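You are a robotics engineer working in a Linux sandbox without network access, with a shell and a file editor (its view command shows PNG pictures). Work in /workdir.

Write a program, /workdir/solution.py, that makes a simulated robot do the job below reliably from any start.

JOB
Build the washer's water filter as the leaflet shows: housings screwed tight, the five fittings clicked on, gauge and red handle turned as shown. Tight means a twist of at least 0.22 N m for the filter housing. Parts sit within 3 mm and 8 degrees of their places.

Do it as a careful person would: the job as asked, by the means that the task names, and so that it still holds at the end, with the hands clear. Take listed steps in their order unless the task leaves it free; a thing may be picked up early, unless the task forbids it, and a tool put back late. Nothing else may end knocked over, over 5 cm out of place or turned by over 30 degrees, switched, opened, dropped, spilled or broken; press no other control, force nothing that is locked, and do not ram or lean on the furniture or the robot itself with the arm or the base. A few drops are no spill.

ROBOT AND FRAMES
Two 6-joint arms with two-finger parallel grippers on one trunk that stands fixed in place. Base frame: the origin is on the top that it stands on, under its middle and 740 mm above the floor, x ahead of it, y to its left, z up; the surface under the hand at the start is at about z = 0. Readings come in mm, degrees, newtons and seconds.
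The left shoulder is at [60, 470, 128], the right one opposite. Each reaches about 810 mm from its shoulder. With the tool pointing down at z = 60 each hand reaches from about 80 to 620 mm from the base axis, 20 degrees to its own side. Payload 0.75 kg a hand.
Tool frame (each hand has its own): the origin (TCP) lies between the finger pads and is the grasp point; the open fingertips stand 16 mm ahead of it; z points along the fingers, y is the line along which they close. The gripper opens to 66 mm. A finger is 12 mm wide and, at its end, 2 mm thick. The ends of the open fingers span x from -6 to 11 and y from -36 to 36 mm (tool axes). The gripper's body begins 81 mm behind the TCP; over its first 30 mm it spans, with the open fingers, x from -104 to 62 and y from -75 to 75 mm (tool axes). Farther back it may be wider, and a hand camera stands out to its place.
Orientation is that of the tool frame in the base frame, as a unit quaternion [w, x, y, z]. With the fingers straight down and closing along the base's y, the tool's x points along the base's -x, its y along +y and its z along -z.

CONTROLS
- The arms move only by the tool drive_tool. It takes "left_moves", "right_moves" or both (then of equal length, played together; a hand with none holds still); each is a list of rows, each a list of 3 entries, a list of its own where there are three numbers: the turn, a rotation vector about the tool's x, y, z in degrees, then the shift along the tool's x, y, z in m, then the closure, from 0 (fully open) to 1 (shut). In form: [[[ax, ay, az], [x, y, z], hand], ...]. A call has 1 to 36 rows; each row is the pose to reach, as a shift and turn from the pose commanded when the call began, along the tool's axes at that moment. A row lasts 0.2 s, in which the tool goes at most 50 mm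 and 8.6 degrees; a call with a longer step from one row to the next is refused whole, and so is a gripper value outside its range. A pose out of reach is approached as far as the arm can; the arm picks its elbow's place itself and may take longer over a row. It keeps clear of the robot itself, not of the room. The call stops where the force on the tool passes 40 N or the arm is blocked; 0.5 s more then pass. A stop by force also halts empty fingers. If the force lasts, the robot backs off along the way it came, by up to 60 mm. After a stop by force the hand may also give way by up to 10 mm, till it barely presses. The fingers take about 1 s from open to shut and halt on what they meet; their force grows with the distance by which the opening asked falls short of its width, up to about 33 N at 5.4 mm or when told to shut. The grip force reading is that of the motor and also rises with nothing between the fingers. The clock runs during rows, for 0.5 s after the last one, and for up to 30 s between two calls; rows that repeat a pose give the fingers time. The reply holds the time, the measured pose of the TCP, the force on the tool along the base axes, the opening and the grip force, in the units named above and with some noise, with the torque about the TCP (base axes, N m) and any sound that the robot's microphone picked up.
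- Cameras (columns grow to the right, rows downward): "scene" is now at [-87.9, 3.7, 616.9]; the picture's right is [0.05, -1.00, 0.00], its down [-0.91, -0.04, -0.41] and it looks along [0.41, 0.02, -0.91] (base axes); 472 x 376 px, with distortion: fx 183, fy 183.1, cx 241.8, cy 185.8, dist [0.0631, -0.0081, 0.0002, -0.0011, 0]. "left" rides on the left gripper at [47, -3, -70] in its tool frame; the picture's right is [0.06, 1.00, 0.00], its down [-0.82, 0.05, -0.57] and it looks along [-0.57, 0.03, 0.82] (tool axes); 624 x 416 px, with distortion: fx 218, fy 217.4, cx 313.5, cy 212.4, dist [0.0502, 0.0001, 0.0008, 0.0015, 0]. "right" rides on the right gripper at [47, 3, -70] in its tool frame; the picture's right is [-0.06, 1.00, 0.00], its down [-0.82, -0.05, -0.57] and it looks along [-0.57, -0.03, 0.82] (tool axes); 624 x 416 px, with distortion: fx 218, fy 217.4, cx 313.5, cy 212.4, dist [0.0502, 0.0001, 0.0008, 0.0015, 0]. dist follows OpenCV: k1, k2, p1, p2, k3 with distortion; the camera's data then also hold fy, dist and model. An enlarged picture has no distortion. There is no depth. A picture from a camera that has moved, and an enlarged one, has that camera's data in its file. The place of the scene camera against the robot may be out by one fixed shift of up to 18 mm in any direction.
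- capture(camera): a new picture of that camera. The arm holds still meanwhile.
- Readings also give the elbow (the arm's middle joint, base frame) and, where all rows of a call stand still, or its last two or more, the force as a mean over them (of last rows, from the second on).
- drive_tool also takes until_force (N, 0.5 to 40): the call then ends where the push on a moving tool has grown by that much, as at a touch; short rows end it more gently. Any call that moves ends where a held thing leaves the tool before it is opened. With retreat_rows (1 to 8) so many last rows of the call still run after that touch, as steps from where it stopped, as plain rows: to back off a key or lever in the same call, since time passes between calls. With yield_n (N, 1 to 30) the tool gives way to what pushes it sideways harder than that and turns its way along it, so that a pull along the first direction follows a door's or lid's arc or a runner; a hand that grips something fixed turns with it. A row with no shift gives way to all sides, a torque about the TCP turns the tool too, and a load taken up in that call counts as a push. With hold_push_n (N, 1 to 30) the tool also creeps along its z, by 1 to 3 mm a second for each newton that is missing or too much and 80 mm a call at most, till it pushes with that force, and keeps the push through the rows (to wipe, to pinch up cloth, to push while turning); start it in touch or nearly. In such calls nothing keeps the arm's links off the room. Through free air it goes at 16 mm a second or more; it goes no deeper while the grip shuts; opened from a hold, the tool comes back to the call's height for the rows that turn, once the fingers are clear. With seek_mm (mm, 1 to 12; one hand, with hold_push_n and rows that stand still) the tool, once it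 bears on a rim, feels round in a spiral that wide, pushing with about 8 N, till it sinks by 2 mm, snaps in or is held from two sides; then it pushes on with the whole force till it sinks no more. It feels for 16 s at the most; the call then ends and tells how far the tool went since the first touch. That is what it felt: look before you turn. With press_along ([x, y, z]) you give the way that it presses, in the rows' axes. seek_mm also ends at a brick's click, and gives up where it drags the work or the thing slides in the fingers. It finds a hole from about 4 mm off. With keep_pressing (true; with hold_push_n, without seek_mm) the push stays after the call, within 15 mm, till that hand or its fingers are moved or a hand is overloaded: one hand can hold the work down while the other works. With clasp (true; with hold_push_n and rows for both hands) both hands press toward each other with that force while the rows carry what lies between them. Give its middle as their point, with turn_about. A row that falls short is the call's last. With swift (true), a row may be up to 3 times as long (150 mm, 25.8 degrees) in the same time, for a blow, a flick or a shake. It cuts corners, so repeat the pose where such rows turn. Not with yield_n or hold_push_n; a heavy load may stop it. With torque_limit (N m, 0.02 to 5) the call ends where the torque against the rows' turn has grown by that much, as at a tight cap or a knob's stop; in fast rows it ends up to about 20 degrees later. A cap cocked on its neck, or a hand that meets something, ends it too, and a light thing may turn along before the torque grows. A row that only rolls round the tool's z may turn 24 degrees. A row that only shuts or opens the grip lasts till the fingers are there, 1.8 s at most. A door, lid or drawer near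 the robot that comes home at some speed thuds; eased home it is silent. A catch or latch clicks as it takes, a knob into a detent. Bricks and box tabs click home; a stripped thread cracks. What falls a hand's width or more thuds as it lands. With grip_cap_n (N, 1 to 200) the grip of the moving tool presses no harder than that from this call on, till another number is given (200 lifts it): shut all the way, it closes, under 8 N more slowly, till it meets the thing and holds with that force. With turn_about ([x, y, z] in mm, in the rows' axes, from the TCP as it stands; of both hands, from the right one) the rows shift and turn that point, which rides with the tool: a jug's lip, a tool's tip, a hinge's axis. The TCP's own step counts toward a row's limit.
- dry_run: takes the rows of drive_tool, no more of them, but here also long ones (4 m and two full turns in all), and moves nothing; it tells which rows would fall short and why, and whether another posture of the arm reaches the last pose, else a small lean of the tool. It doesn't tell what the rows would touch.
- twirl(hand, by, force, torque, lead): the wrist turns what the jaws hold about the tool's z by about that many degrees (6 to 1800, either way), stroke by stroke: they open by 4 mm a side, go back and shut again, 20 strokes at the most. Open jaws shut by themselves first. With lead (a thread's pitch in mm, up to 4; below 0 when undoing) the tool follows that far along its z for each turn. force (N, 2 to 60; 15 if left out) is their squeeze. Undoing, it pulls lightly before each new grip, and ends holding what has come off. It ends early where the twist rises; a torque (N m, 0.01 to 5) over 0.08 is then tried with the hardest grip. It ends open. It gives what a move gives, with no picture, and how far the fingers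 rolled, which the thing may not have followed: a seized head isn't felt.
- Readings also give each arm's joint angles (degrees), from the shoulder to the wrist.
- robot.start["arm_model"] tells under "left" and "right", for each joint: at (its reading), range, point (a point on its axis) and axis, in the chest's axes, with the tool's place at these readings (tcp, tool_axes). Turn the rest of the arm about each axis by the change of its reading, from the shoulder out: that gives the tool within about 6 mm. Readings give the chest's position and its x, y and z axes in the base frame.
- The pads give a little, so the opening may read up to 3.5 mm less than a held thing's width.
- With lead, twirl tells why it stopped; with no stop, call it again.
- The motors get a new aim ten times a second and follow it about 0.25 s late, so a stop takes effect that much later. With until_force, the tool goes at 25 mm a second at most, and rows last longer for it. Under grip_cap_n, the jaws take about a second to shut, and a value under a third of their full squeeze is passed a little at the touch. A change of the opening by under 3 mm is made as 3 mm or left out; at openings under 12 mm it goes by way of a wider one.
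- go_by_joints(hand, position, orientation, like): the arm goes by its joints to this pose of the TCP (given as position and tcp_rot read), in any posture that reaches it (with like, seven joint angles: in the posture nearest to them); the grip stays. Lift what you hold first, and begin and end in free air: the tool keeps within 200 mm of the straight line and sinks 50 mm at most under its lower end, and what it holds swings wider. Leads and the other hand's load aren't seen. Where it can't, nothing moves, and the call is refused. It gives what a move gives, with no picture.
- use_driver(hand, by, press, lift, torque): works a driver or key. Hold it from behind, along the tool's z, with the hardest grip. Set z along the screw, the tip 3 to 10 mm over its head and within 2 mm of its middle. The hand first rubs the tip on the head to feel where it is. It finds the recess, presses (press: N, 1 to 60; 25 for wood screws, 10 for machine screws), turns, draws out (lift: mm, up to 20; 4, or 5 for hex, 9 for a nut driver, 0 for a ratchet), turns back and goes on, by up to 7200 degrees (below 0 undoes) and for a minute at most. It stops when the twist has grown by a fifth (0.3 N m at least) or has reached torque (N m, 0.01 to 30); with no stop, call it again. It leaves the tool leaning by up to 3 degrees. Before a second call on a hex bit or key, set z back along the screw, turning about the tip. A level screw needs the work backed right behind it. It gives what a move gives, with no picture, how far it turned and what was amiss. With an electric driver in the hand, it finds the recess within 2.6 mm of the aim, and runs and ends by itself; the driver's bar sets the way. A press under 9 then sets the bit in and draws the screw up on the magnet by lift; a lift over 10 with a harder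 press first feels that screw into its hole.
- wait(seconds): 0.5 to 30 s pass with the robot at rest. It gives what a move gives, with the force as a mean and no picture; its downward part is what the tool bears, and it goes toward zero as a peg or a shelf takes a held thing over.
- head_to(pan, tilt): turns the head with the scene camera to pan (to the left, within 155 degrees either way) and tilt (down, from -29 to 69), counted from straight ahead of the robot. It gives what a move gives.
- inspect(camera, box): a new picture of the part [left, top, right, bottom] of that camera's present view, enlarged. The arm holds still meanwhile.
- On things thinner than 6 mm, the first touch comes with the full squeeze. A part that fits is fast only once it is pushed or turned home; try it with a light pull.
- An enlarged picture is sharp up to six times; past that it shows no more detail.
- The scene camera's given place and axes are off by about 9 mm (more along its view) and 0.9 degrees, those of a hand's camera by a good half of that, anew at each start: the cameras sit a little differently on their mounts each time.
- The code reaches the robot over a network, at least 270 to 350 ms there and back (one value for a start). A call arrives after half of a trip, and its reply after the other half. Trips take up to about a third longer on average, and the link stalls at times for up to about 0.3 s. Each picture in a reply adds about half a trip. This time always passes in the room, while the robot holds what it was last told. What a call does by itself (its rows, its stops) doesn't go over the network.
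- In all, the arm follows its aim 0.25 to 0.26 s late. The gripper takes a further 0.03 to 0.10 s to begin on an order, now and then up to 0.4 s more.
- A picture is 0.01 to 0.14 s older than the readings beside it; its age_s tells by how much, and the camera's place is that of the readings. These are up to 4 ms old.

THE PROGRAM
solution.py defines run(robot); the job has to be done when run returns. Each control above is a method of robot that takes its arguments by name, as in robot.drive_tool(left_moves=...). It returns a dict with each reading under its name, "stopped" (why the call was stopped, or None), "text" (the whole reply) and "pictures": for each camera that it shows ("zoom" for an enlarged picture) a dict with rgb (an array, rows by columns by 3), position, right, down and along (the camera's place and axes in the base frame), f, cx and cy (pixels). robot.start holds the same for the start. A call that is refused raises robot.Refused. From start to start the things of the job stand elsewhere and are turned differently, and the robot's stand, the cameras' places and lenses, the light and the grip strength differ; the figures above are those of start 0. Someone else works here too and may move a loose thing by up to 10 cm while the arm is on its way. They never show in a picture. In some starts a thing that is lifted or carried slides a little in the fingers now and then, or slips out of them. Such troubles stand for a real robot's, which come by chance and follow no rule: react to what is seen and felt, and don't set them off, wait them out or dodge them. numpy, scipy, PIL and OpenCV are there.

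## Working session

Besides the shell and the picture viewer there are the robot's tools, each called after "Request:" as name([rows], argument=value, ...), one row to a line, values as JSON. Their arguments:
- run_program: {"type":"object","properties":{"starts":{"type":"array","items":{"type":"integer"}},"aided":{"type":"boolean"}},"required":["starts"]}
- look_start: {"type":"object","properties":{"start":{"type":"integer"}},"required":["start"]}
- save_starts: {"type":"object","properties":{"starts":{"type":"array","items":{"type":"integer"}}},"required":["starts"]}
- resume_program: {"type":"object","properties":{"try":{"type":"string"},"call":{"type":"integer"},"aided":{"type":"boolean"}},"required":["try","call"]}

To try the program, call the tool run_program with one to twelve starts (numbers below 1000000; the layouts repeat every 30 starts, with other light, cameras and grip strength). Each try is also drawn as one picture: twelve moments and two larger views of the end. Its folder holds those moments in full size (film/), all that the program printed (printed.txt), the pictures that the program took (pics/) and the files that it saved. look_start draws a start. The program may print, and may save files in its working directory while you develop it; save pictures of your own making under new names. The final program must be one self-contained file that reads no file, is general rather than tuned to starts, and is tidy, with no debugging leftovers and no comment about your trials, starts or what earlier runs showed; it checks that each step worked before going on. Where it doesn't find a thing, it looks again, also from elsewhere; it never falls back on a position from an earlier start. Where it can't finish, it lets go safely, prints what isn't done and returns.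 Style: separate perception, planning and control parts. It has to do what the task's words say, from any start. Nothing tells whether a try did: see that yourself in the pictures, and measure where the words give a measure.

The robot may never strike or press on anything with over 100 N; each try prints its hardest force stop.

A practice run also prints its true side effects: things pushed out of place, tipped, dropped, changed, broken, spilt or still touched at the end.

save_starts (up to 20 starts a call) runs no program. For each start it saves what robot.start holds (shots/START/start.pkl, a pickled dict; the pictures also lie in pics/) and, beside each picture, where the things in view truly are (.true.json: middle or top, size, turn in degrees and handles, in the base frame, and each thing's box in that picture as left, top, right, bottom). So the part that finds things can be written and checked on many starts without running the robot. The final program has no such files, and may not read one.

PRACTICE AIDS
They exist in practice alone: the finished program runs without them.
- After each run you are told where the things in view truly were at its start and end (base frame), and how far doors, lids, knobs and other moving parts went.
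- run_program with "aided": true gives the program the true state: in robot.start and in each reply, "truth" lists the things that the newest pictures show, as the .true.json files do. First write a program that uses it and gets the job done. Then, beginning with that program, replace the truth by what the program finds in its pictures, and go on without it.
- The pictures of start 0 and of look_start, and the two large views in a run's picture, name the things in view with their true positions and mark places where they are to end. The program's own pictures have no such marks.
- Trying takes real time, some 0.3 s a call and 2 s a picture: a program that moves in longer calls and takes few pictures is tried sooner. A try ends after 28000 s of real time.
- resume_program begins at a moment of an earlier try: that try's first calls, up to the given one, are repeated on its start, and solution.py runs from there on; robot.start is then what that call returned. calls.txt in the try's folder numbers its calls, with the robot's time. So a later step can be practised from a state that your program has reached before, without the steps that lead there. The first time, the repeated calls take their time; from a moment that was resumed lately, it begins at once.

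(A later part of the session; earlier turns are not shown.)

Request:
run_program(starts=[224,105,113,114,115,116,117,118,119,120,121,122], aided=true)

```text
start 224: the program ran to its end; ended at 1967 s after 1407 calls; force stops 1, the hardest at 76 N; side effects: none; picture: runs/043_start224/film.png
truly, at the start (base frame, mm): filter manifold middle [318.0, -29.0, 34.0], turned -100.0 degrees; sealing collar middle [197.0, 242.0, 5.0], turned -93.0 degrees; sediment cartridge middle [312.0, -303.0, 46.0], turned 47.0 degrees; sealing collar middle [416.0, 217.0, 5.0], turned -136.0 degrees; carbon cartridge middle [226.0, -388.0, 46.0], turned -115.0 degrees; sealing collar middle [276.0, 254.0, 5.0], turned -92.0 degrees; resin cartridge middle [118.0, -174.0, 46.0], turned -73.0 degrees; filter housing middle [495.0, 426.0, 27.0], turned -37.0 degrees; filter housing middle [514.0, 303.0, 27.0], turned 5.0 degrees; filter housing middle [273.0, 365.0, 27.0], turned 158.0 degrees; inlet coupling middle [190.0, -296.0, 13.0], turned 33.0 degrees; outlet coupling middle [539.0, -261.0, 13.0], turned -106.0 degrees; valve handle middle [471.0, -230.0, 12.0], turned 124.0 degrees; bleed cap middle [447.0, -338.0, 10.0], turned -161.0 degrees; pressure gauge middle [109.0, -10.0, 17.0], turned -67.0 degrees; filter leaflet middle [680.0, 38.0, 133.0], turned -83.0 degrees
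truly, at the end (base frame, mm): filter manifold middle [320.0, -26.0, 34.0], turned -100.0 degrees; sealing collar middle [331.0, -117.0, 39.0], turned -91.0 degrees; sediment cartridge middle [363.0, 55.0, 80.0], turned 6.0 degrees; carbon cartridge middle [347.0, -30.0, 80.0], turned -95.0 degrees; resin cartridge middle [332.0, -118.0, 80.0], turned -100.0 degrees; filter housing middle [331.0, -117.0, 89.0], turned -13.0 degrees; filter housing middle [363.0, 56.0, 89.0], turned 31.0 degrees; filter housing middle [347.0, -31.0, 89.0], turned -118.0 degrees; inlet coupling middle [309.0, 116.0, 59.0], turned 159.0 degrees; outlet coupling middle [259.0, -155.0, 59.0], turned -30.0 degrees; valve handle middle [296.0, 46.0, 53.0], turned -102.0 degrees; bleed cap middle [284.0, -19.0, 48.0], turned -110.0 degrees; pressure gauge middle [272.0, -84.0, 55.0], turned -100.0 degrees
housing: stopped in row 1 (right hand): the force on the tool passed its limit at 76 N (the readings are from after the stop); the commanded pose is now the measured one
undone []

start 105: the program ran to its end; ended at 1909 s after 1618 calls; force stops 0; side effects: none; picture: runs/043_start105/film.png
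truly, at the start (base frame, mm): filter manifold middle [252.0, 100.0, 34.0], turned -88.0 degrees; sealing collar middle [114.0, 171.0, 5.0], turned 29.0 degrees; sediment cartridge middle [367.0, -278.0, 46.0], turned 25.0 degrees; sealing collar middle [393.0, 254.0, 5.0], turned 15.0 degrees; carbon cartridge middle [409.0, -80.0, 46.0], turned -84.0 degrees; sealing collar middle [397.0, 9.0, 5.0], turned 41.0 degrees; resin cartridge middle [242.0, -237.0, 46.0], turned -92.0 degrees; filter housing middle [542.0, 352.0, 27.0], turned 174.0 degrees; filter housing middle [300.0, 383.0, 27.0], turned -90.0 degrees; filter housing middle [200.0, 408.0, 27.0], turned -132.0 degrees; inlet coupling middle [370.0, 104.0, 13.0], turned 173.0 degrees; outlet coupling middle [80.0, -51.0, 13.0], turned 42.0 degrees; valve handle middle [453.0, -226.0, 12.0], turned -48.0 degrees; bleed cap middle [162.0, -109.0, 10.0], turned -33.0 degrees; pressure gauge middle [162.0, -218.0, 17.0], turned -30.0 degrees; filter leaflet middle [608.0, 73.0, 133.0], turned -106.0 degrees
truly, at the end (base frame, mm): filter manifold middle [251.0, 102.0, 34.0], turned -88.0 degrees; sealing collar middle [281.0, 16.0, 39.0], turned 32.0 degrees; sediment cartridge middle [276.0, 192.0, 80.0], turned 90.0 degrees; sealing collar middle [276.0, 192.0, 39.0], turned 1.0 degrees; carbon cartridge middle [279.0, 104.0, 80.0], turned -24.0 degrees; sealing collar middle [278.0, 103.0, 39.0], turned 61.0 degrees; resin cartridge middle [282.0, 15.0, 80.0], turned -95.0 degrees; filter housing middle [281.0, 15.0, 89.0], turned -117.0 degrees; filter housing middle [276.0, 191.0, 89.0], turned 42.0 degrees; filter housing middle [279.0, 103.0, 89.0], turned 69.0 degrees; inlet coupling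 middle [210.0, 239.0, 59.0], turned 56.0 degrees; outlet coupling middle [219.0, -37.0, 59.0], turned -174.0 degrees; valve handle middle [213.0, 167.0, 53.0], turned -89.0 degrees; bleed cap middle [215.0, 101.0, 48.0], turned -152.0 degrees; pressure gauge middle [217.0, 35.0, 55.0], turned -88.0 degrees
undone []

start 113: the program ran to its end; ended at 1972 s after 1433 calls; force stops 0; side effects: none; picture: runs/043_start113/film.png
truly, at the start (base frame, mm): filter manifold middle [303.0, -57.0, 34.0], turned -89.0 degrees; sealing collar middle [490.0, 101.0, 5.0], turned -93.0 degrees; sediment cartridge middle [424.0, -512.0, 46.0], turned 94.0 degrees; sealing collar middle [100.0, 286.0, 5.0], turned -115.0 degrees; carbon cartridge middle [485.0, -359.0, 46.0], turned -51.0 degrees; sealing collar middle [353.0, 363.0, 5.0], turned -156.0 degrees; resin cartridge middle [397.0, -363.0, 46.0], turned -10.0 degrees; filter housing middle [512.0, -147.0, 27.0], turned 77.0 degrees; filter housing middle [452.0, 257.0, 27.0], turned 174.0 degrees; filter housing middle [189.0, 183.0, 27.0], turned 38.0 degrees; inlet coupling middle [101.0, -132.0, 13.0], turned -177.0 degrees; outlet coupling middle [428.0, -133.0, 13.0], turned -4.0 degrees; valve handle middle [417.0, -225.0, 12.0], turned -65.0 degrees; bleed cap middle [302.0, -409.0, 10.0], turned -117.0 degrees; pressure gauge middle [310.0, -276.0, 17.0], turned 93.0 degrees; filter leaflet middle [691.0, -65.0, 133.0], turned -88.0 degrees
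truly, at the end (base frame, mm): filter manifold middle [303.0, -57.0, 34.0], turned -89.0 degrees; sealing collar middle [330.0, 32.0, 39.0], turned -91.0 degrees; sediment cartridge middle [331.0, 32.0, 80.0], turned 108.0 degrees; sealing collar middle [331.0, -57.0, 39.0], turned -137.0 degrees; carbon cartridge middle [332.0, -57.0, 80.0], turned -7.0 degrees; sealing collar middle [333.0, -144.0, 39.0], turned -159.0 degrees; resin cartridge middle [332.0, -144.0, 80.0], turned 20.0 degrees; filter housing middle [331.0, -56.0, 89.0], turned -90.0 degrees; filter housing middle [332.0, -144.0, 89.0], turned 84.0 degrees; filter housing middle [331.0, 32.0, 89.0], turned -49.0 degrees; inlet coupling middle [266.0, 81.0, 59.0], turned 104.0 degrees; outlet coupling middle [269.0, -195.0, 60.0], turned 122.0 degrees; valve handle middle [267.0, 9.0, 53.0], turned -88.0 degrees; bleed cap middle [267.0, -57.0, 48.0], turned -72.0 degrees; pressure gauge middle [268.0, -123.0, 55.0], turned -89.0 degrees
undone []

start 114: the program ran to its end; ended at 2139 s after 2024 calls; force stops 0; side effects: none; picture: runs/043_start114/film.png
truly, at the start (base frame, mm): filter manifold middle [211.0, -10.0, 34.0], turned -108.0 degrees; sealing collar middle [523.0, 290.0, 5.0], turned -46.0 degrees; sediment cartridge middle [236.0, -288.0, 46.0], turned -180.0 degrees; sealing collar middle [14.0, 267.0, 5.0], turned -176.0 degrees; carbon cartridge middle [365.0, 44.0, 46.0], turned 7.0 degrees; sealing collar middle [409.0, 133.0, 5.0], turned 126.0 degrees; resin cartridge middle [348.0, -237.0, 46.0], turned 16.0 degrees; filter housing middle [435.0, 12.0, 27.0], turned -101.0 degrees; filter housing middle [245.0, 336.0, 27.0], turned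 37.0 degrees; filter housing middle [410.0, 279.0, 27.0], turned 142.0 degrees; inlet coupling middle [295.0, -419.0, 13.0], turned 173.0 degrees; outlet coupling middle [454.0, -103.0, 13.0], turned -131.0 degrees; valve handle middle [174.0, -254.0, 12.0], turned 160.0 degrees; bleed cap middle [438.0, -231.0, 10.0], turned 44.0 degrees; pressure gauge middle [232.0, -360.0, 17.0], turned -170.0 degrees; filter leaflet middle [628.0, -66.0, 133.0], turned -79.0 degrees
truly, at the end (base frame, mm): filter manifold middle [211.0, -10.0, 34.0], turned -108.0 degrees; sealing collar middle [210.0, -102.0, 38.0], turned -55.0 degrees; sediment cartridge middle [266.0, 65.0, 80.0], turned 117.0 degrees; sealing collar middle [237.0, -19.0, 38.0], turned -149.0 degrees; carbon cartridge middle [237.0, -19.0, 80.0], turned 6.0 degrees; resin cartridge middle [211.0, -103.0, 80.0], turned 40.0 degrees; filter housing middle [265.0, 65.0, 89.0], turned 34.0 degrees; filter housing middle [210.0, -102.0, 89.0], turned 78.0 degrees; filter housing middle [238.0, -19.0, 89.0], turned 93.0 degrees; inlet coupling middle [219.0, 132.0, 60.0], turned -167.0 degrees; outlet coupling middle [134.0, -130.0, 59.0], turned 176.0 degrees; valve handle middle [197.0, 64.0, 53.0], turned -108.0 degrees; bleed cap middle [177.0, 1.0, 48.0], turned 70.0 degrees; pressure gauge middle [156.0, -62.0, 55.0], turned -108.0 degrees
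undone []

start 115: the program ran to its end; ended at 2076 s after 1586 calls; force stops 0; side effects: none; picture: runs/043_start115/film.png
truly, at the start (base frame, mm): filter manifold middle [304.0, 133.0, 34.0], turned -90.0 degrees; sealing collar middle [152.0, 249.0, 5.0], turned -6.0 degrees; sediment cartridge middle [467.0, 169.0, 46.0], turned 128.0 degrees; sealing collar middle [481.0, 379.0, 5.0], turned 2.0 degrees; carbon cartridge middle [377.0, -117.0, 46.0], turned -92.0 degrees; sealing collar middle [405.0, 500.0, 5.0], turned 13.0 degrees; resin cartridge middle [465.0, -256.0, 46.0], turned -99.0 degrees; filter housing middle [453.0, 54.0, 27.0], turned -159.0 degrees; filter housing middle [503.0, 238.0, 27.0], turned 1.0 degrees; filter housing middle [213.0, 545.0, 27.0], turned 77.0 degrees; inlet coupling middle [476.0, -126.0, 13.0], turned -9.0 degrees; outlet coupling middle [208.0, -179.0, 13.0], turned 19.0 degrees; valve handle middle [174.0, 96.0, 12.0], turned -164.0 degrees; bleed cap middle [105.0, -35.0, 10.0], turned 85.0 degrees; pressure gauge middle [98.0, -259.0, 17.0], turned -6.0 degrees
truly, at the end (base frame, mm): filter manifold middle [303.0, 135.0, 34.0], turned -90.0 degrees; sealing collar middle [331.0, 222.0, 39.0], turned 26.0 degrees; sediment cartridge middle [331.0, 223.0, 80.0], turned 113.0 degrees; sealing collar middle [332.0, 134.0, 39.0], turned -26.0 degrees; carbon cartridge middle [331.0, 135.0, 80.0], turned -29.0 degrees; sealing collar middle [331.0, 46.0, 39.0], turned -46.0 degrees; resin cartridge middle [331.0, 47.0, 80.0], turned -21.0 degrees; filter housing middle [331.0, 223.0, 89.0], turned 36.0 degrees; filter housing middle [331.0, 135.0, 89.0], turned 75.0 degrees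; filter housing middle [331.0, 47.0, 89.0], turned -74.0 degrees; inlet coupling middle [267.0, 273.0, 59.0], turned -3.0 degrees; outlet coupling middle [267.0, -3.0, 59.0], turned -172.0 degrees; valve handle middle [267.0, 201.0, 53.0], turned -90.0 degrees; bleed cap middle [267.0, 135.0, 48.0], turned 85.0 degrees; pressure gauge middle [267.0, 69.0, 55.0], turned -89.0 degrees
undone []

start 116: the program ran to its end; ended at 1877 s after 1338 calls; force stops 0; side effects: none; picture: runs/043_start116/film.png
truly, at the start (base frame, mm): filter manifold middle [235.0, -56.0, 34.0], turned 135.0 degrees; sealing collar middle [151.0, 158.0, 5.0], turned 87.0 degrees; sediment cartridge middle [410.0, -280.0, 46.0], turned -133.0 degrees; sealing collar middle [139.0, 269.0, 5.0], turned 18.0 degrees; carbon cartridge middle [458.0, -351.0, 46.0], turned -76.0 degrees; sealing collar middle [449.0, 194.0, 5.0], turned 47.0 degrees; resin cartridge middle [468.0, -410.0, 46.0], turned 17.0 degrees; filter housing middle [331.0, 294.0, 27.0], turned -137.0 degrees; filter housing middle [544.0, 307.0, 27.0], turned -18.0 degrees; filter housing middle [486.0, 25.0, 27.0], turned -31.0 degrees; inlet coupling middle [340.0, -258.0, 13.0], turned -108.0 degrees; outlet coupling middle [476.0, -176.0, 13.0], turned 69.0 degrees; valve handle middle [373.0, -492.0, 12.0], turned -24.0 degrees; bleed cap middle [227.0, -317.0, 10.0], turned -47.0 degrees; pressure gauge middle [133.0, -276.0, 17.0], turned 141.0 degrees; filter leaflet middle [667.0, 27.0, 133.0], turned -93.0 degrees
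truly, at the end (base frame, mm): filter manifold middle [234.0, -57.0, 34.0], turned 135.0 degrees; sealing collar middle [276.0, -138.0, 39.0], turned 136.0 degrees; sediment cartridge middle [276.0, -141.0, 81.0], turned -104.0 degrees; sealing collar middle [213.0, -77.0, 39.0], turned -22.0 degrees; carbon cartridge middle [215.0, -78.0, 80.0], turned -90.0 degrees; sealing collar middle [152.0, -14.0, 39.0], turned 5.0 degrees; resin cartridge middle [152.0, -16.0, 81.0], turned 78.0 degrees; filter housing middle [214.0, -77.0, 89.0], turned -142.0 degrees; filter housing middle [152.0, -15.0, 89.0], turned -2.0 degrees; filter housing middle [276.0, -139.0, 89.0], turned 148.0 degrees; inlet coupling middle [357.0, -129.0, 59.0], turned 150.0 degrees; outlet coupling middle [162.0, 66.0, 59.0], turned -28.0 degrees; valve handle middle [306.0, -78.0, 53.0], turned 134.0 degrees; bleed cap middle [259.0, -32.0, 48.0], turned -32.0 degrees; pressure gauge middle [213.0, 15.0, 55.0], turned 135.0 degrees
undone []

start 117: the program ran to its end; ended at 1945 s after 1715 calls; force stops 0; side effects: none; picture: runs/043_start117/film.png
truly, at the start (base frame, mm): filter manifold middle [223.0, 1.0, 34.0], turned -90.0 degrees; sealing collar middle [19.0, 110.0, 5.0], turned -83.0 degrees; sediment cartridge middle [465.0, -41.0, 46.0], turned 128.0 degrees; sealing collar middle [243.0, 340.0, 5.0], turned 136.0 degrees; carbon cartridge middle [68.0, -311.0, 46.0], turned 137.0 degrees; sealing collar middle [243.0, 249.0, 5.0], turned 116.0 degrees; resin cartridge middle [284.0, -330.0, 46.0], turned -98.0 degrees; filter housing middle [456.0, 131.0, 27.0], turned -63.0 degrees; filter housing middle [359.0, 128.0, 27.0], turned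 -90.0 degrees; filter housing middle [368.0, 316.0, 27.0], turned 121.0 degrees; inlet coupling middle [108.0, -233.0, 13.0], turned 21.0 degrees; outlet coupling middle [415.0, -454.0, 13.0], turned 132.0 degrees; valve handle middle [361.0, -151.0, 12.0], turned -138.0 degrees; bleed cap middle [340.0, -266.0, 10.0], turned -130.0 degrees; pressure gauge middle [343.0, -58.0, 17.0], turned 80.0 degrees; filter leaflet middle [621.0, -3.0, 133.0], turned -86.0 degrees
truly, at the end (base frame, mm): filter manifold middle [223.0, 2.0, 34.0], turned -90.0 degrees; sealing collar middle [250.0, 2.0, 39.0], turned -136.0 degrees; sediment cartridge middle [250.0, 91.0, 81.0], turned -138.0 degrees; sealing collar middle [251.0, -86.0, 39.0], turned 160.0 degrees; carbon cartridge middle [250.0, 2.0, 80.0], turned 90.0 degrees; sealing collar middle [251.0, 90.0, 39.0], turned 97.0 degrees; resin cartridge middle [250.0, -86.0, 80.0], turned -71.0 degrees; filter housing middle [251.0, 2.0, 89.0], turned 40.0 degrees; filter housing middle [251.0, 90.0, 89.0], turned 57.0 degrees; filter housing middle [251.0, -86.0, 89.0], turned 72.0 degrees; inlet coupling middle [187.0, 140.0, 59.0], turned -43.0 degrees; outlet coupling middle [186.0, -136.0, 59.0], turned 165.0 degrees; valve handle middle [187.0, 68.0, 53.0], turned 89.0 degrees; bleed cap middle [187.0, 2.0, 48.0], turned -146.0 degrees; pressure gauge middle [187.0, -64.0, 55.0], turned -90.0 degrees
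undone []

start 118: the program ran to its end; ended at 1910 s after 1389 calls; force stops 0; side effects: none; picture: runs/043_start118/film.png
truly, at the start (base frame, mm): filter manifold middle [291.0, 58.0, 34.0], turned -89.0 degrees; sealing collar middle [109.0, 266.0, 5.0], turned 9.0 degrees; sediment cartridge middle [449.0, 21.0, 46.0], turned 3.0 degrees; sealing collar middle [249.0, 294.0, 5.0], turned 159.0 degrees; carbon cartridge middle [469.0, -110.0, 46.0], turned -87.0 degrees; sealing collar middle [419.0, 336.0, 5.0], turned -18.0 degrees; resin cartridge middle [441.0, -209.0, 46.0], turned -75.0 degrees; filter housing middle [511.0, 332.0, 27.0], turned -94.0 degrees; filter housing middle [277.0, 463.0, 27.0], turned 79.0 degrees; filter housing middle [478.0, 110.0, 27.0], turned -74.0 degrees; inlet coupling middle [413.0, -59.0, 13.0], turned -14.0 degrees; outlet coupling middle [166.0, -132.0, 13.0], turned -101.0 degrees; valve handle middle [80.0, -222.0, 12.0], turned 26.0 degrees; bleed cap middle [119.0, 53.0, 10.0], turned -29.0 degrees; pressure gauge middle [278.0, -349.0, 17.0], turned -140.0 degrees; filter leaflet middle [671.0, -25.0, 133.0], turned -86.0 degrees
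truly, at the end (base frame, mm): filter manifold middle [291.0, 58.0, 34.0], turned -90.0 degrees; sealing collar middle [319.0, 57.0, 39.0], turned 46.0 degrees; sediment cartridge middle [318.0, 147.0, 80.0], turned 23.0 degrees; sealing collar middle [318.0, 145.0, 39.0], turned 157.0 degrees; carbon cartridge middle [318.0, 59.0, 80.0], turned -43.0 degrees; sealing collar middle [319.0, -30.0, 39.0], turned -34.0 degrees; resin cartridge middle [319.0, -30.0, 80.0], turned -46.0 degrees; filter housing middle [319.0, 58.0, 89.0], turned 73.0 degrees; filter housing middle [319.0, -30.0, 89.0], turned 75.0 degrees; filter housing middle [318.0, 146.0, 89.0], turned 86.0 degrees; inlet coupling middle [254.0, 196.0, 59.0], turned -14.0 degrees; outlet coupling middle [255.0, -80.0, 59.0], turned 167.0 degrees; valve handle middle [254.0, 124.0, 53.0], turned -89.0 degrees; bleed cap middle [255.0, 58.0, 48.0], turned -134.0 degrees; pressure gauge middle [255.0, -8.0, 55.0], turned -89.0 degrees
undone []

start 119: the program ran to its end; ended at 2229 s after 2149 calls; force stops 0; side effects: none; picture: runs/043_start119/film.png
truly, at the start (base frame, mm): filter manifold middle [256.0, -66.0, 34.0], turned 93.0 degrees; sealing collar middle [45.0, 247.0, 5.0], turned 85.0 degrees; sediment cartridge middle [228.0, -363.0, 46.0], turned 127.0 degrees; sealing collar middle [130.0, 234.0, 5.0], turned 117.0 degrees; carbon cartridge middle [159.0, -328.0, 46.0], turned 87.0 degrees; sealing collar middle [48.0, 340.0, 5.0], turned 139.0 degrees; resin cartridge middle [345.0, -501.0, 46.0], turned -88.0 degrees; filter housing middle [244.0, 179.0, 27.0], turned 65.0 degrees; filter housing middle [354.0, 186.0, 27.0], turned -77.0 degrees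; filter housing middle [269.0, 370.0, 27.0], turned -40.0 degrees; inlet coupling middle [90.0, -65.0, 13.0], turned 155.0 degrees; outlet coupling middle [290.0, -322.0, 13.0], turned 75.0 degrees; valve handle middle [46.0, -135.0, 12.0], turned 35.0 degrees; bleed cap middle [100.0, -324.0, 10.0], turned -69.0 degrees; pressure gauge middle [-27.0, -214.0, 17.0], turned 64.0 degrees; filter leaflet middle [498.0, -97.0, 133.0], turned -90.0 degrees
truly, at the end (base frame, mm): filter manifold middle [255.0, -67.0, 34.0], turned 93.0 degrees; sealing collar middle [228.0, -67.0, 39.0], turned 138.0 degrees; sediment cartridge middle [232.0, -157.0, 80.0], turned 171.0 degrees; sealing collar middle [231.0, -156.0, 38.0], turned 164.0 degrees; carbon cartridge middle [228.0, -69.0, 81.0], turned 87.0 degrees; sealing collar middle [224.0, 20.0, 39.0], turned 3.0 degrees; resin cartridge middle [222.0, 19.0, 80.0], turned -12.0 degrees; filter housing middle [227.0, -68.0, 89.0], turned 146.0 degrees; filter housing middle [232.0, -156.0, 89.0], turned 25.0 degrees; filter housing middle [223.0, 20.0, 89.0], turned 36.0 degrees; inlet coupling middle [298.0, -203.0, 59.0], turned 30.0 degrees; outlet coupling middle [284.0, 73.0, 59.0], turned 2.0 degrees; valve handle middle [295.0, -131.0, 53.0], turned 93.0 degrees; bleed cap middle [291.0, -65.0, 48.0], turned -9.0 degrees; pressure gauge middle [288.0, 1.0, 55.0], turned 92.0 degrees
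undone []

start 120: the program ran to its end; ended at 1957 s after 1490 calls; force stops 0; side effects: none; picture: runs/043_start120/film.png
truly, at the start (base frame, mm): filter manifold middle [209.0, 7.0, 34.0], turned -107.0 degrees; sealing collar middle [389.0, 377.0, 5.0], turned -160.0 degrees; sediment cartridge middle [129.0, -248.0, 46.0], turned 86.0 degrees; sealing collar middle [281.0, 355.0, 5.0], turned -132.0 degrees; carbon cartridge middle [432.0, 68.0, 46.0], turned -35.0 degrees; sealing collar middle [370.0, 223.0, 5.0], turned 127.0 degrees; resin cartridge middle [380.0, -140.0, 46.0], turned 62.0 degrees; filter housing middle [489.0, 262.0, 27.0], turned 9.0 degrees; filter housing middle [80.0, 280.0, 27.0], turned -42.0 degrees; filter housing middle [439.0, 482.0, 27.0], turned -87.0 degrees; inlet coupling middle [360.0, -81.0, 13.0], turned -8.0 degrees; outlet coupling middle [257.0, -341.0, 13.0], turned -41.0 degrees; valve handle middle [295.0, -249.0, 12.0], turned -137.0 degrees; bleed cap middle [456.0, -222.0, 10.0], turned -34.0 degrees; pressure gauge middle [389.0, -276.0, 17.0], turned 112.0 degrees; filter leaflet middle [623.0, -65.0, 133.0], turned -89.0 degrees
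truly, at the end (base frame, mm): filter manifold middle [210.0, 6.0, 34.0], turned -107.0 degrees; sealing collar middle [211.0, -87.0, 39.0], turned 63.0 degrees; sediment cartridge middle [263.0, 82.0, 80.0], turned 116.0 degrees; sealing collar middle [237.0, -3.0, 39.0], turned 179.0 degrees; carbon cartridge middle [237.0, -2.0, 80.0], turned -49.0 degrees; sealing collar middle [262.0, 81.0, 39.0], turned 106.0 degrees; resin cartridge middle [211.0, -87.0, 81.0], turned 88.0 degrees; filter housing middle [236.0, -2.0, 89.0], turned 101.0 degrees; filter housing middle [262.0, 82.0, 89.0], turned 29.0 degrees; filter housing middle [211.0, -86.0, 89.0], turned 102.0 degrees; inlet coupling middle [215.0, 148.0, 59.0], turned 30.0 degrees; outlet coupling middle [135.0, -116.0, 59.0], turned 88.0 degrees; valve handle middle [194.0, 79.0, 53.0], turned -108.0 degrees; bleed cap middle [175.0, 16.0, 48.0], turned -65.0 degrees; pressure gauge middle [156.0, -47.0, 55.0], turned -107.0 degrees
undone []

start 121: the program ran to its end; ended at 2021 s after 1687 calls; force stops 0; side effects: none; picture: runs/043_start121/film.png
truly, at the start (base frame, mm): filter manifold middle [217.0, -10.0, 34.0], turned -97.0 degrees; sealing collar middle [307.0, 243.0, 5.0], turned -8.0 degrees; sediment cartridge middle [388.0, -193.0, 46.0], turned 19.0 degrees; sealing collar middle [297.0, 393.0, 5.0], turned -102.0 degrees; carbon cartridge middle [365.0, -24.0, 46.0], turned 155.0 degrees; sealing collar middle [208.0, 395.0, 5.0], turned 114.0 degrees; resin cartridge middle [304.0, -385.0, 46.0], turned -159.0 degrees; filter housing middle [185.0, 245.0, 27.0], turned 178.0 degrees; filter housing middle [405.0, 173.0, 27.0], turned -80.0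 degrees; filter housing middle [417.0, 368.0, 27.0], turned 165.0 degrees; inlet coupling middle [113.0, -287.0, 13.0], turned 178.0 degrees; outlet coupling middle [395.0, -436.0, 13.0], turned 33.0 degrees; valve handle middle [456.0, -190.0, 12.0], turned -28.0 degrees; bleed cap middle [98.0, -202.0, 10.0], turned -115.0 degrees; pressure gauge middle [422.0, -303.0, 17.0], turned 136.0 degrees; filter leaflet middle [636.0, 137.0, 133.0], turned -97.0 degrees
truly, at the end (base frame, mm): filter manifold middle [217.0, -10.0, 34.0], turned -98.0 degrees; sealing collar middle [256.0, 73.0, 39.0], turned -29.0 degrees; sediment cartridge middle [257.0, 73.0, 80.0], turned 94.0 degrees; sealing collar middle [234.0, -102.0, 39.0], turned -123.0 degrees; carbon cartridge middle [245.0, -14.0, 80.0], turned 162.0 degrees; sealing collar middle [245.0, -13.0, 39.0], turned 94.0 degrees; resin cartridge middle [234.0, -102.0, 80.0], turned -108.0 degrees; filter housing middle [245.0, -14.0, 89.0], turned 95.0 degrees; filter housing middle [257.0, 73.0, 89.0], turned 19.0 degrees; filter housing middle [234.0, -101.0, 89.0], turned 76.0 degrees; inlet coupling middle [200.0, 131.0, 59.0], turned -82.0 degrees; outlet coupling middle [164.0, -142.0, 60.0], turned 179.0 degrees; valve handle middle [190.0, 60.0, 53.0], turned 83.0 degrees; bleed cap middle [182.0, -5.0, 48.0], turned -92.0 degrees; pressure gauge middle [173.0, -71.0, 55.0], turned -98.0 degrees
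undone []

start 122: the program ran to its end; ended at 1794 s after 1377 calls; force stops 0; side effects: none; picture: runs/043_start122/film.png
truly, at the start (base frame, mm): filter manifold middle [262.0, -61.0, 34.0], turned -83.0 degrees; sealing collar middle [344.0, 295.0, 5.0], turned 24.0 degrees; sediment cartridge middle [327.0, -316.0, 46.0], turned 91.0 degrees; sealing collar middle [156.0, 317.0, 5.0], turned 28.0 degrees; carbon cartridge middle [437.0, -181.0, 46.0], turned 114.0 degrees; sealing collar middle [472.0, -81.0, 5.0], turned -16.0 degrees; resin cartridge middle [327.0, -393.0, 46.0], turned 172.0 degrees; filter housing middle [416.0, 40.0, 27.0], turned 67.0 degrees; filter housing middle [435.0, 183.0, 27.0], turned 175.0 degrees; filter housing middle [112.0, 200.0, 27.0], turned 158.0 degrees; inlet coupling middle [483.0, -276.0, 13.0], turned 34.0 degrees; outlet coupling middle [239.0, -481.0, 13.0], turned -43.0 degrees; valve handle middle [124.0, -230.0, 12.0], turned 50.0 degrees; bleed cap middle [396.0, -347.0, 10.0], turned -74.0 degrees; pressure gauge middle [432.0, -425.0, 17.0], turned -81.0 degrees; filter leaflet middle [643.0, 28.0, 133.0], turned -83.0 degrees
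truly, at the end (base frame, mm): filter manifold middle [263.0, -61.0, 34.0], turned -83.0 degrees; sealing collar middle [291.0, -59.0, 39.0], turned 45.0 degrees; sediment cartridge middle [280.0, 29.0, 80.0], turned -54.0 degrees; sealing collar middle [302.0, -146.0, 39.0], turned 22.0 degrees; carbon cartridge middle [291.0, -59.0, 80.0], turned 134.0 degrees; sealing collar middle [280.0, 29.0, 39.0], turned 22.0 degrees; resin cartridge middle [301.0, -146.0, 80.0], turned -153.0 degrees; filter housing middle [281.0, 29.0, 89.0], turned -87.0 degrees; filter housing middle [291.0, -58.0, 89.0], turned 95.0 degrees; filter housing middle [301.0, -146.0, 89.0], turned 91.0 degrees; inlet coupling middle [211.0, 71.0, 59.0], turned 163.0 degrees; outlet coupling middle [243.0, -203.0, 59.0], turned 126.0 degrees; valve handle middle [220.0, 0.0, 53.0], turned 96.0 degrees; bleed cap middle [227.0, -66.0, 48.0], turned 172.0 degrees; pressure gauge middle [235.0, -131.0, 55.0], turned -84.0 degrees
undone []
```

```bash
cd /workdir; n=$(grep -n "76 N" runs/043_start224/log.txt | head -1 | cut -d: -f1); sed -n "$((n-42)),$((n+40))p" runs/043_start224/log.txt | grep -v settle | cut -c1-190
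```

```text
1286     push 0.0 height 53.9 off [0.45 0.64] F [1.8, 2.4, 5.0] Tz 0.02 w 52.9 33.2
1287     push 0.0 height 51.7 off [-0.67  1.13] F [-2.0, -1.0, 11.1] Tz 0.02 w 52.9 32.9
1288     push 0.0 height 51.7 off [-0.66  1.13] F [3.1, 5.1, 16.3] Tz 0.01 w 52.9 33.5
1292     manifold right 0.95 22 px 5 [ 0.05 -0.1  -0.25  0.03  0.11 -0.02]
1292     seated 0.73 117 [-0.04  0.01  7.97  0.09 -0.11 -0.  ] 0.67 TRUE xy [ 0.5 -0.2] z [51.0, 143.0] yaw 105 tilt 0 mani [317.0, -28.0] -100.0
1295     manifold right 0.89 41 px 3 [-1.52  0.17  0.47 -0.08  0.11  0.13]
1302     turned 80.0 lag 0.2 off [-0.4  -2.62 -1.37] F [3.4, 2.0, 19.7] Tz 0.06 w 52.5 32.3
1303     turned 160.0 lag 0.0 off [-3.21 -2.11 -1.41] F [-4.7, -7.6, 14.6] Tz 0.1 w 52.5 32.2
1304     turned 240.0 lag 0.3 off [-3.36  0.59 -1.58] F [-1.3, -2.5, 12.2] Tz 0.02 w 52.5 32.2
1305     turned 310.0 lag 0.4 off [-1.26  1.25 -1.31] F [-1.9, -2.3, 8.5] Tz 0.08 w 52.5 32.6
1312     manifold right 0.86 42 px 5 [-0.86  0.27  0.59 -0.21  0.05  0.07]
1318     turned 390.0 lag 0.4 off [-0.8  -2.79 -1.27] F [-1.7, -4.6, 14.5] Tz 0.08 w 52.2 33.0
1319     turned 470.0 lag 0.5 off [-3.91 -2.16 -1.52] F [-2.3, -3.4, 17.3] Tz 0.09 w 52.2 32.9
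1320     turned 550.0 lag 0.3 off [-4.06  0.82 -1.79] F [0.4, 0.5, 12.9] Tz 0.05 w 52.2 32.7
1321     turned 620.0 lag 0.4 off [-1.55  1.59 -1.7 ] F [4.0, 5.5, 13.5] Tz 0.03 w 52.2 32.6
1328     manifold right 0.86 42 px 5 [-0.29 -0.24  0.33 -0.28  0.02 -0.02]
1333     turned 700.0 lag 0.1 off [-0.99 -1.6  -0.79] F [2.2, 1.0, 17.9] Tz 0.09 w 52.2 33.1
1334     turned 780.0 lag -0.0 off [-3.39 -1.79 -0.83] F [1.2, 0.4, 15.2] Tz 0.06 w 52.2 32.7
1335     turned 860.0 lag 0.1 off [-3.45  0.31 -0.92] F [-0.3, -0.2, 12.0] Tz 0.04 w 52.2 32.6
1336     turned 930.0 lag 0.2 off [-1.94  1.09 -0.83] F [1.2, 2.3, 12.3] Tz 0.04 w 52.2 32.6
1343     manifold right 0.89 43 px 5 [-0.09 -0.34  0.43 -0.32 -0.03 -0.04]
1348     turned 1010.0 lag 0.1 off [-1.74 -1.29 -1.4 ] F [-1.3, -2.9, 14.0] Tz 0.08 w 52.9 33.1
1349     turned 1070.0 lag -0.2 off [-2.64 -1.29 -1.38] F [1.5, -0.4, 15.7] Tz 0.02 w 52.9 32.2
1350     turned 1072.0 lag 0.1 off [-2.64 -1.29 -1.36] F [-0.6, -3.7, 12.6] Tz 0.08 w 52.9 32.4
1351     turned 1074.0 lag 0.1 off [-2.64 -1.29 -1.45] F [-2.5, -3.1, 12.2] Tz 0.09 w 52.9 32.8
1352     turned 1076.0 lag 0.3 off [-2.63 -1.18 -1.43] F [-2.9, -3.2, 12.9] Tz 0.07 w 52.9 33.1
1353     turned 1078.0 lag 0.1 off [-2.63 -1.19 -1.42] F [-2.9, -2.8, 12.2] Tz 0.08 w 52.9 32.9
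1354     turned 1080.0 lag 0.1 off [-2.73 -1.18 -1.4 ] F [0.6, -0.2, 14.4] Tz 0.09 w 52.9 33.4
1355     turned 1082.0 lag -0.0 off [-2.73 -1.19 -1.4 ] F [0.9, -0.1, 14.5] Tz 0.1 w 52.9 32.6
1356     turned 1084.0 lag 0.1 off [-2.73 -1.19 -1.4 ] F [0.6, -1.7, 13.5] Tz 0.04 w 52.9 32.9
1357     turned 1086.0 lag 0.2 off [-2.84 -1.19 -1.41] F [-0.1, -2.3, 15.1] Tz 0.08 w 52.9 32.4
1358     turned 1088.0 lag 0.1 off [-2.83 -1.18 -1.5 ] F [-1.7, -1.8, 14.4] Tz 0.07 w 52.9 32.6
1359     turned 1090.0 lag 0.2 off [-2.83 -1.18 -1.5 ] F [-1.4, -2.1, 15.5] Tz 0.03 w 52.9 32.4
1360     turned 1092.0 lag 0.2 off [-2.84 -1.19 -1.51] F [-2.4, -3.2, 13.4] Tz 0.08 w 52.9 33.2
1361     turned 1094.0 lag 0.3 off [-2.93 -1.28 -1.49] F [-2.4, -3.7, 11.3] Tz 0.07 w 52.5 32.7
1362    !! drive_tool stopped in row 1 (right hand): the force on the tool passed its limit at 76 N (the readings are from after the stop); the commanded pose is now the measured one None
1362 TROUBLE stopped in row 1 (right hand): the force on the tool passed its limit at 76 N (the readings are from after the stop); the commanded pose is now the measured one
1376     manifold scene 0.71 80 px 14 [-2.58  1.97 -0.77  0.01  0.01 -0.01]
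1379     manifold right 0.96 41 px 6 [-1.33  0.25 -0.68  0.12  0.06 -0.19]
1379     seated 0.63 102 [ 0.75 -0.21  0.6  -0.03 -0.22 -0.  ] 0.64 TRUE xy [-0.3 -1.4] z [43.0, 136.0] yaw 105 tilt 0 mani [320.0, -26.0] -100.0
1382     manifold right 0.87 43 px 3 [-0.76  0.35  0.25 -0.09  0.09 -0.05]
1390     turned 1098.0 lag 0.3 off [ 0.02  0.19 -1.18] F [1.6, 2.2, 12.4] Tz 0.06 w 52.9 32.7
1391     turned 1100.0 lag 0.5 off [ 0.13  0.09 -1.27] F [5.6, 7.2, 17.5] Tz 0.08 w 52.9 31.9
1392     turned 1102.0 lag 0.4 off [ 0.14 -0.01 -1.26] F [2.9, 2.1, 15.1] Tz 0.09 w 52.9 32.8
1393     turned 1104.0 lag 0.4 off [ 0.13 -0.01 -1.26] F [-1.8, -5.2, 8.2] Tz 0.08 w 52.9 32.8
1394     turned 1106.0 lag 0.5 off [ 0.14 -0.1  -1.36] F [6.3, 6.1, 18.1] Tz 0.02 w 52.9 32.3
1395     turned 1108.0 lag -0.0 off [ 0.23 -0.21 -1.37] F [1.2, -1.0, 10.7] Tz 0.08 w 52.9 32.3
1396     turned 1110.0 lag 0.5 off [ 0.23 -0.21 -1.37] F [1.6, 2.0, 13.9] Tz 0.13 w 52.9 32.6
1397     turned 1112.0 lag 0.5 off [ 0.24 -0.3  -1.46] F [6.3, 6.4, 19.1] Tz 0.12 w 52.9 32.3
1398     turned 1114.0 lag 0.7 off [ 0.23 -0.31 -1.47] F [2.4, 0.1, 13.4] Tz 0.22 w 52.9 32.3
1399     turned 1115.0 lag 1.4 off [ 0.23 -0.31 -1.46] F [3.4, 3.5, 15.3] Tz 0.3 w 52.9 32.4
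1400     turned 1116.0 lag 1.5 off [ 0.12 -0.41 -1.48] F [2.8, 1.2, 13.3] Tz 0.39 w 52.9 32.5
1401     turned 1117.0 lag 1.9 off [ 0.13 -0.41 -1.48] F [2.4, 0.8, 12.4] Tz 0.5 w 52.9 32.4
1405     manifold right 0.55 37 px 5 [-0.71  1.41  0.79 -0.01  0.06 -0.02]
1405     seated 0.69 129 [-0.45  0.45  0.5   0.48 -0.04  0.  ] 0.42 TRUE xy [-0.3 -1.4] z [43.0, 136.0] yaw 87 tilt 0 mani [320.0, -26.0] -100.0
1407 END undone []
1407 real s 1750 {'go_by_joints': 2, 'cpu': 63, 'drive_tool': 1456, 'head_to': 1, 'capture': 128, 'inspect': 15, 'dry_run': 85} Thu Dec 31 21:27:34 2026
```

```bash
cd /workdir && python3 endcheck.py '043' 4; grep -h "put down at" runs/043_start*/log.txt | awk -F'[' '{print $3}' | sort | uniq -c | sort -rn | head; grep -E "thud" runs/043_start*/log.txt | cut -c1-120; cat tight.py | head -30
```

```text
collar 36 dist [1.12 1.51 1.87] tilt [0. 0. 0.] z [0.5 0.5 0.5]
housing 36 dist [0.49 1.21 1.64] tilt [0. 0. 0.] z [-0.2 -0.2 -0.2]
cartridge 36 dist [1.02 1.63 2.17] tilt [0.  1.5 3. ] z [-0.2  0.8  0.8]
coupling 24 dist [0.76 1.49 2.01] tilt [0. 0. 0.] z [-0.3  0.4  0.7]
handle 12 dist [0.62 1.07 1.31] tilt [0. 0. 0.] z [0. 0. 0.]
cap 12 dist [0.45 0.77 0.93] tilt [0. 0. 0.] z [0. 0. 0.]
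gauge 12 dist [0.44 1.02 1.32] tilt [0. 0. 0.] z [0. 0. 0.]
cartridge 2.2 3 [-1.1  1.7  0.8] 043_start116 (-88.0, 28.0) 1336
coupling 2.0 0 [0.09 1.89 0.7 ] 043_start121 (138.0, -36.0) 1685
collar 1.9 0 [0.74 1.64 0.5 ] 043_start121 (88.0, 28.0) 1685
collar 1.8 0 [ 1.41 -1.04  0.5 ] 043_start119 (0.0, 28.0) 2147
    122 0. 0. 0. 0. 0. 0.]
from rp import *
DEV.note=lambda *a:None
rng=np.random.default_rng(1)
R=Run('021_start14');n0=min(k for k in R.files if k>45)
def trial(i):
    kind,at=STEPS[i]
    W=R.eyes(n0).world;M=W.manifold()
    for p,(k,a) in list(zip(W.parts,STEPS))[:i]: p.pose,p.seat=None,pose((*a,k.home))
    part=W.parts[i];sp=Space(W.things(without=part)[1:]+[(MANIFOLD.solids[1:],M)])
    st=stances(kind)
    while True:
        tilt,yaw,spin=st[rng.integers(len(st))];xy=np.clip(np.array(at)+rng.normal(0,35,2),(-155,-55),(155,55))
        T=resting(kind,tilt,apply(M,(*xy,PLATE_TOP)),rng.uniform(0,360),spin)
        pts=apply(T,kind.skin)
        if sp.distances(pts[pts[:,2]>PLATE_TOP+1.5],10).min()>0 and Space([(kind.solids,T)]).distances(apply(M,skin(MANIFOLD.solids[1:],5)),5).min()>-0.5: break
    part.pose=T;W.parts=[p for p in W.parts if p is part or p.kind is not kind or p.seat is not None]
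    try: m=plan_move(W,kind,at);return m.part is part
    except Trouble: return False
for i in (0,1,2,3,4,6):
    t=time.time();r=[trial(i) for _ in range(int(sys.argv[1]))];print(STEPS[i][0].name,sum(r),len(r),round(time.time()-t),flush=True)
```

```bash
cd /workdir && grep -E "!! .*passed its limit" runs/0[234]*_start*/log.txt | sed -E 's/\(the readings.*//' | cut -c1-150; for r in 027_start59 027_start64; do echo "--- $r"; for n in $(grep -nE "!! .*passed its limit" runs/$r/log.txt | cut -d: -f1); do sed -n "$((n-7)),$((n+32))p" runs/$r/log.txt | grep -vE "settle|TROUBLE|manifold (left|right)" | cut -c1-150; done; done
```

```text
runs/020_start6/log.txt: 979    !! drive_tool stopped in row 1 (left hand): the force on the tool passed its limit at 40 N 
runs/023_start35/log.txt: 557    !! drive_tool stopped in row 1 (right hand): the force on the tool passed its limit at 66 N 
runs/023_start42/log.txt:1099    !! drive_tool stopped in row 1 (right hand): the force on the tool passed its limit at 40 N 
runs/024_start39/log.txt: 980    !! drive_tool stopped in row 2 (left hand): the force on the tool passed its limit at 40 N 
runs/027_start59/log.txt:3374    !! drive_tool stopped in row 1 (left hand): the force on the tool passed its limit at 65 N 
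runs/027_start64/log.txt:1958    !! drive_tool stopped in row 1 (left hand): the force on the tool passed its limit at 40 N 
runs/037_start103/log.txt: 408    !! drive_tool stopped in row 3 (right hand): the force on the tool passed its limit at 40 N 
runs/037_start93/log.txt: 560    !! drive_tool stopped in row 5 (left hand): the force on the tool passed its limit at 40 N 
runs/037_start93/log.txt: 584    !! drive_tool stopped in row 5 (left hand): the force on the tool passed its limit at 40 N 
runs/037_start93/log.txt: 608    !! drive_tool stopped in row 5 (left hand): the force on the tool passed its limit at 40 N 
runs/043_start224/log.txt:1362    !! drive_tool stopped in row 1 (right hand): the force on the tool passed its limit at 76 N 
--- 027_start59
3367     turned 1082.0 lag 0.4 off [ 0.27  0.31 -1.23] F [1.6, 2.8, 13.5] Tz 0.1 w 52.7 33.2
3368     turned 1084.0 lag 0.6 off [ 0.27  0.31 -1.24] F [3.3, -4.0, 14.4] Tz 0.1 w 52.7 33.0
3369     turned 1086.0 lag 0.4 off [ 0.37  0.31 -1.24] F [4.6, -3.3, 14.0] Tz 0.17 w 52.7 33.2
3370     turned 1088.0 lag 0.7 off [ 0.37  0.31 -1.24] F [4.0, -3.4, 14.1] Tz 0.18 w 52.7 33.3
3371     turned 1090.0 lag 0.1 off [ 0.37  0.31 -1.24] F [1.6, 0.4, 12.1] Tz 0.07 w 52.7 33.2
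3372     turned 1092.0 lag 0.4 off [ 0.37  0.31 -1.24] F [2.9, -1.1, 13.4] Tz 0.12 w 52.7 32.9
3373     turned 1094.0 lag 0.8 off [ 0.37  0.4  -1.33] F [3.1, -1.8, 15.6] Tz 0.13 w 52.7 32.0
3374    !! drive_tool stopped in row 1 (left hand): the force on the tool passed its limit at 65 N (the readings are from after the stop); the command
3388     manifold scene 0.71 89 px 11 [-3.21  0.13 -0.01 -0.08 -0.01 -0.43]
3388     found pressure gauge 90 [  56. -266.   17.] 726 0.48 0.71 err [ 0.7 -2.8 -1. ] tilt 68/68
3391     seated 0.64 113 [-0.38 -0.11 -0.3  -0.37  0.05  0.  ] 0.64 TRUE xy [ 0.6 -0.6] z [43.0, 136.0] yaw -79 tilt 0 mani [255.0, -70.0] 93.0
3403     turned 1098.0 lag 0.2 off [0.28 0.46 0.57] F [1.2, 8.7, 15.7] Tz 0.07 w 52.1 32.9
3404     turned 1100.0 lag 0.3 off [0.38 0.46 0.45] F [-0.4, 2.8, 15.3] Tz 0.05 w 52.1 32.9
3405     turned 1102.0 lag 0.0 off [0.38 0.46 0.45] F [-0.7, 2.5, 14.9] Tz 0.04 w 52.1 32.9
3406     turned 1104.0 lag 0.4 off [0.38 0.47 0.47] F [2.5, 10.8, 19.4] Tz 0.06 w 52.1 32.4
3407     turned 1106.0 lag 0.4 off [0.48 0.47 0.27] F [2.0, 9.6, 18.3] Tz 0.06 w 52.4 32.4
3408     turned 1108.0 lag 0.6 off [0.38 0.46 0.26] F [2.4, 10.1, 17.6] Tz 0.18 w 52.1 32.7
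3409     turned 1110.0 lag 1.4 off [0.38 0.46 0.26] F [1.9, 8.8, 17.1] Tz 0.36 w 52.1 32.8
3410     turned 1111.0 lag 1.4 off [0.38 0.37 0.28] F [-0.3, -1.0, 12.0] Tz 0.42 w 52.1 32.9
3411     turned 1112.0 lag 1.7 off [0.38 0.38 0.2 ] F [2.2, 4.0, 16.5] Tz 0.53 w 52.1 32.2
3415     seated 0.59 108 [-0.43  0.43 -0.2   0.45  0.32 -0.  ] 0.46 TRUE xy [ 0.6 -0.6] z [43.0, 136.0] yaw -93 tilt 0 mani [255.0, -70.0] 93.0
3417 END undone ['pressure gauge']
3417 real s 2623 {'go_by_joints': 6, 'cpu': 183, 'drive_tool': 1747, 'head_to': 1, 'capture': 173, 'inspect': 41, 'dry_run': 472} Thu Dec 31 06:19:24 
--- 027_start64
1951     turned 1076.0 lag 0.4 off [ 2.34 -1.66 -1.78] F [2.3, -7.0, 6.3] Tz 0.09 w 52.3 32.4
1952     turned 1078.0 lag 0.3 off [ 2.33 -1.66 -1.86] F [4.5, -10.2, 9.0] Tz 0.09 w 52.3 33.1
1953     turned 1080.0 lag 0.3 off [ 2.24 -1.76 -1.85] F [4.1, -13.1, 12.8] Tz 0.1 w 52.3 32.7
1954     turned 1082.0 lag 0.4 off [ 2.13 -1.67 -1.94] F [4.6, -14.4, 16.6] Tz 0.09 w 52.3 33.0
1955     turned 1084.0 lag 0.5 off [ 2.04 -1.68 -1.93] F [1.7, -7.6, 9.5] Tz 0.09 w 52.3 32.7
1956     turned 1086.0 lag 0.7 off [ 1.64 -1.77 -1.94] F [3.1, -11.1, 15.2] Tz 0.23 w 52.3 32.6
1957     turned 1087.0 lag 1.2 off [ 1.64 -1.77 -1.95] F [0.4, -3.8, 6.6] Tz 0.31 w 52.3 32.3
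1958    !! drive_tool stopped in row 1 (left hand): the force on the tool passed its limit at 40 N (the readings are from after the stop); the command
1972     manifold scene 0.81 129 px 14 [ 0.91  1.61 -0.85  0.39 -0.15  0.02]
1975     seated 0.74 123 [-0.76 -0.17 -0.15 -0.02  0.61 -0.  ] 0.74 TRUE xy [0.8 1. ] z [43.0, 136.0] yaw 101 tilt 0 mani [145.0, -9.0] -94.0
1983     turned 1090.0 lag 0.5 off [ 0.75  0.26 -0.77] F [3.0, -2.0, 13.9] Tz 0.1 w 52.8 32.8
1984     turned 1092.0 lag 0.4 off [ 0.84  0.25 -0.86] F [4.2, -9.9, 18.1] Tz 0.11 w 52.8 32.6
1985     turned 1094.0 lag 0.9 off [ 0.84  0.26 -0.88] F [1.0, -3.7, 13.6] Tz 0.24 w 52.8 32.7
1986     turned 1095.0 lag 1.3 off [ 0.84  0.26 -0.88] F [0.8, -5.6, 16.7] Tz 0.29 w 52.8 32.8
1987     turned 1096.0 lag 1.4 off [ 0.84  0.25 -0.86] F [1.0, -2.9, 13.0] Tz 0.42 w 52.8 32.8
1988     turned 1097.0 lag 1.8 off [ 0.84  0.25 -0.86] F [0.7, -4.4, 12.9] Tz 0.53 w 52.8 32.3
1992     seated 0.67 128 [ 0.81 -0.06  0.79 -0.19 -0.34 -0.  ] 0.72 TRUE xy [-0.2  0.9] z [43.0, 135.0] yaw 99 tilt 0 mani [145.0, -9.0] -94.0
1992 == housing (0.0, 28.0)
1992  move housing left lean -65 cost 9.2 -> 0
1994     part [(4468, 0.71, 0.66), (3617, 0.57, 0.37)] [-0.81 -0.82  1.66 -0.27  0.2  -0.  ] err [3.  1.7 0.4] tilt 90/90
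1997     part [(3643, 0.65, 0.77)] [ 0.18 -0.34  0.19 -0.01 -0.05  0.  ] err [2.9 1.5 0. ] tilt 90/89
2000   gripped F [0.0, -2.0, 6.4] Tz 0.09 w 52.3 32.1
2002     held 0.79 177 [ 0.04 -0.21 -1.   -0.03  0.01  0.  ] g [-67.19  -0.49  41.25]
2002   put down at [300.   0.   0.] 0
2006     held 0.58 130 [-0.22 -0.17  0.   -0.08  0.14  0.03] g [-67.1   -0.31  41.44]
2008     lowered 0.5 [-1.1   0.25  0.22] F [1.0, 1.2, 2.3] Tz -0.24 w 52.3 32.4
2009     lowered -1.5 [-1.13 -0.05  0.11] F [-1.4, 1.5, 4.9] Tz -0.19 w 52.3 32.1
2010     lowered -3.5 [-1.46 -0.26  0.1 ] F [2.6, -0.1, 6.6] Tz -0.31 w 52.3 32.5
2014     part [(1371, 0.3, 0.53), (867, 0.19, 0.31)] [-1.05  0.7  -0.93  0.18  0.22  0.  ] err [ 1.9  2.2 -0.9] tilt 0/0
2014     searched 1371 0.3 0.53 [-1.05  0.7  -0.93  0.18  0.22  0.  ] err [ 1.9  2.2 -0.9] tilt 0/0
2014  move housing right lean 0 cost 3.8 -> None
2018     part [(3370, 0.77, 0.67), (1927, 0.43, 0.42)] [ 2.35 -1.9  -0.38 -0.22  0.06  0.27] err [ 3.1 -0.5 -1.3] tilt 0/0
2021     part [(3575, 0.76, 0.69)] [-0.25  0.15  0.91 -0.02 -0.03  0.03] err [ 2.9 -0.2 -0.4] tilt 0/0
```

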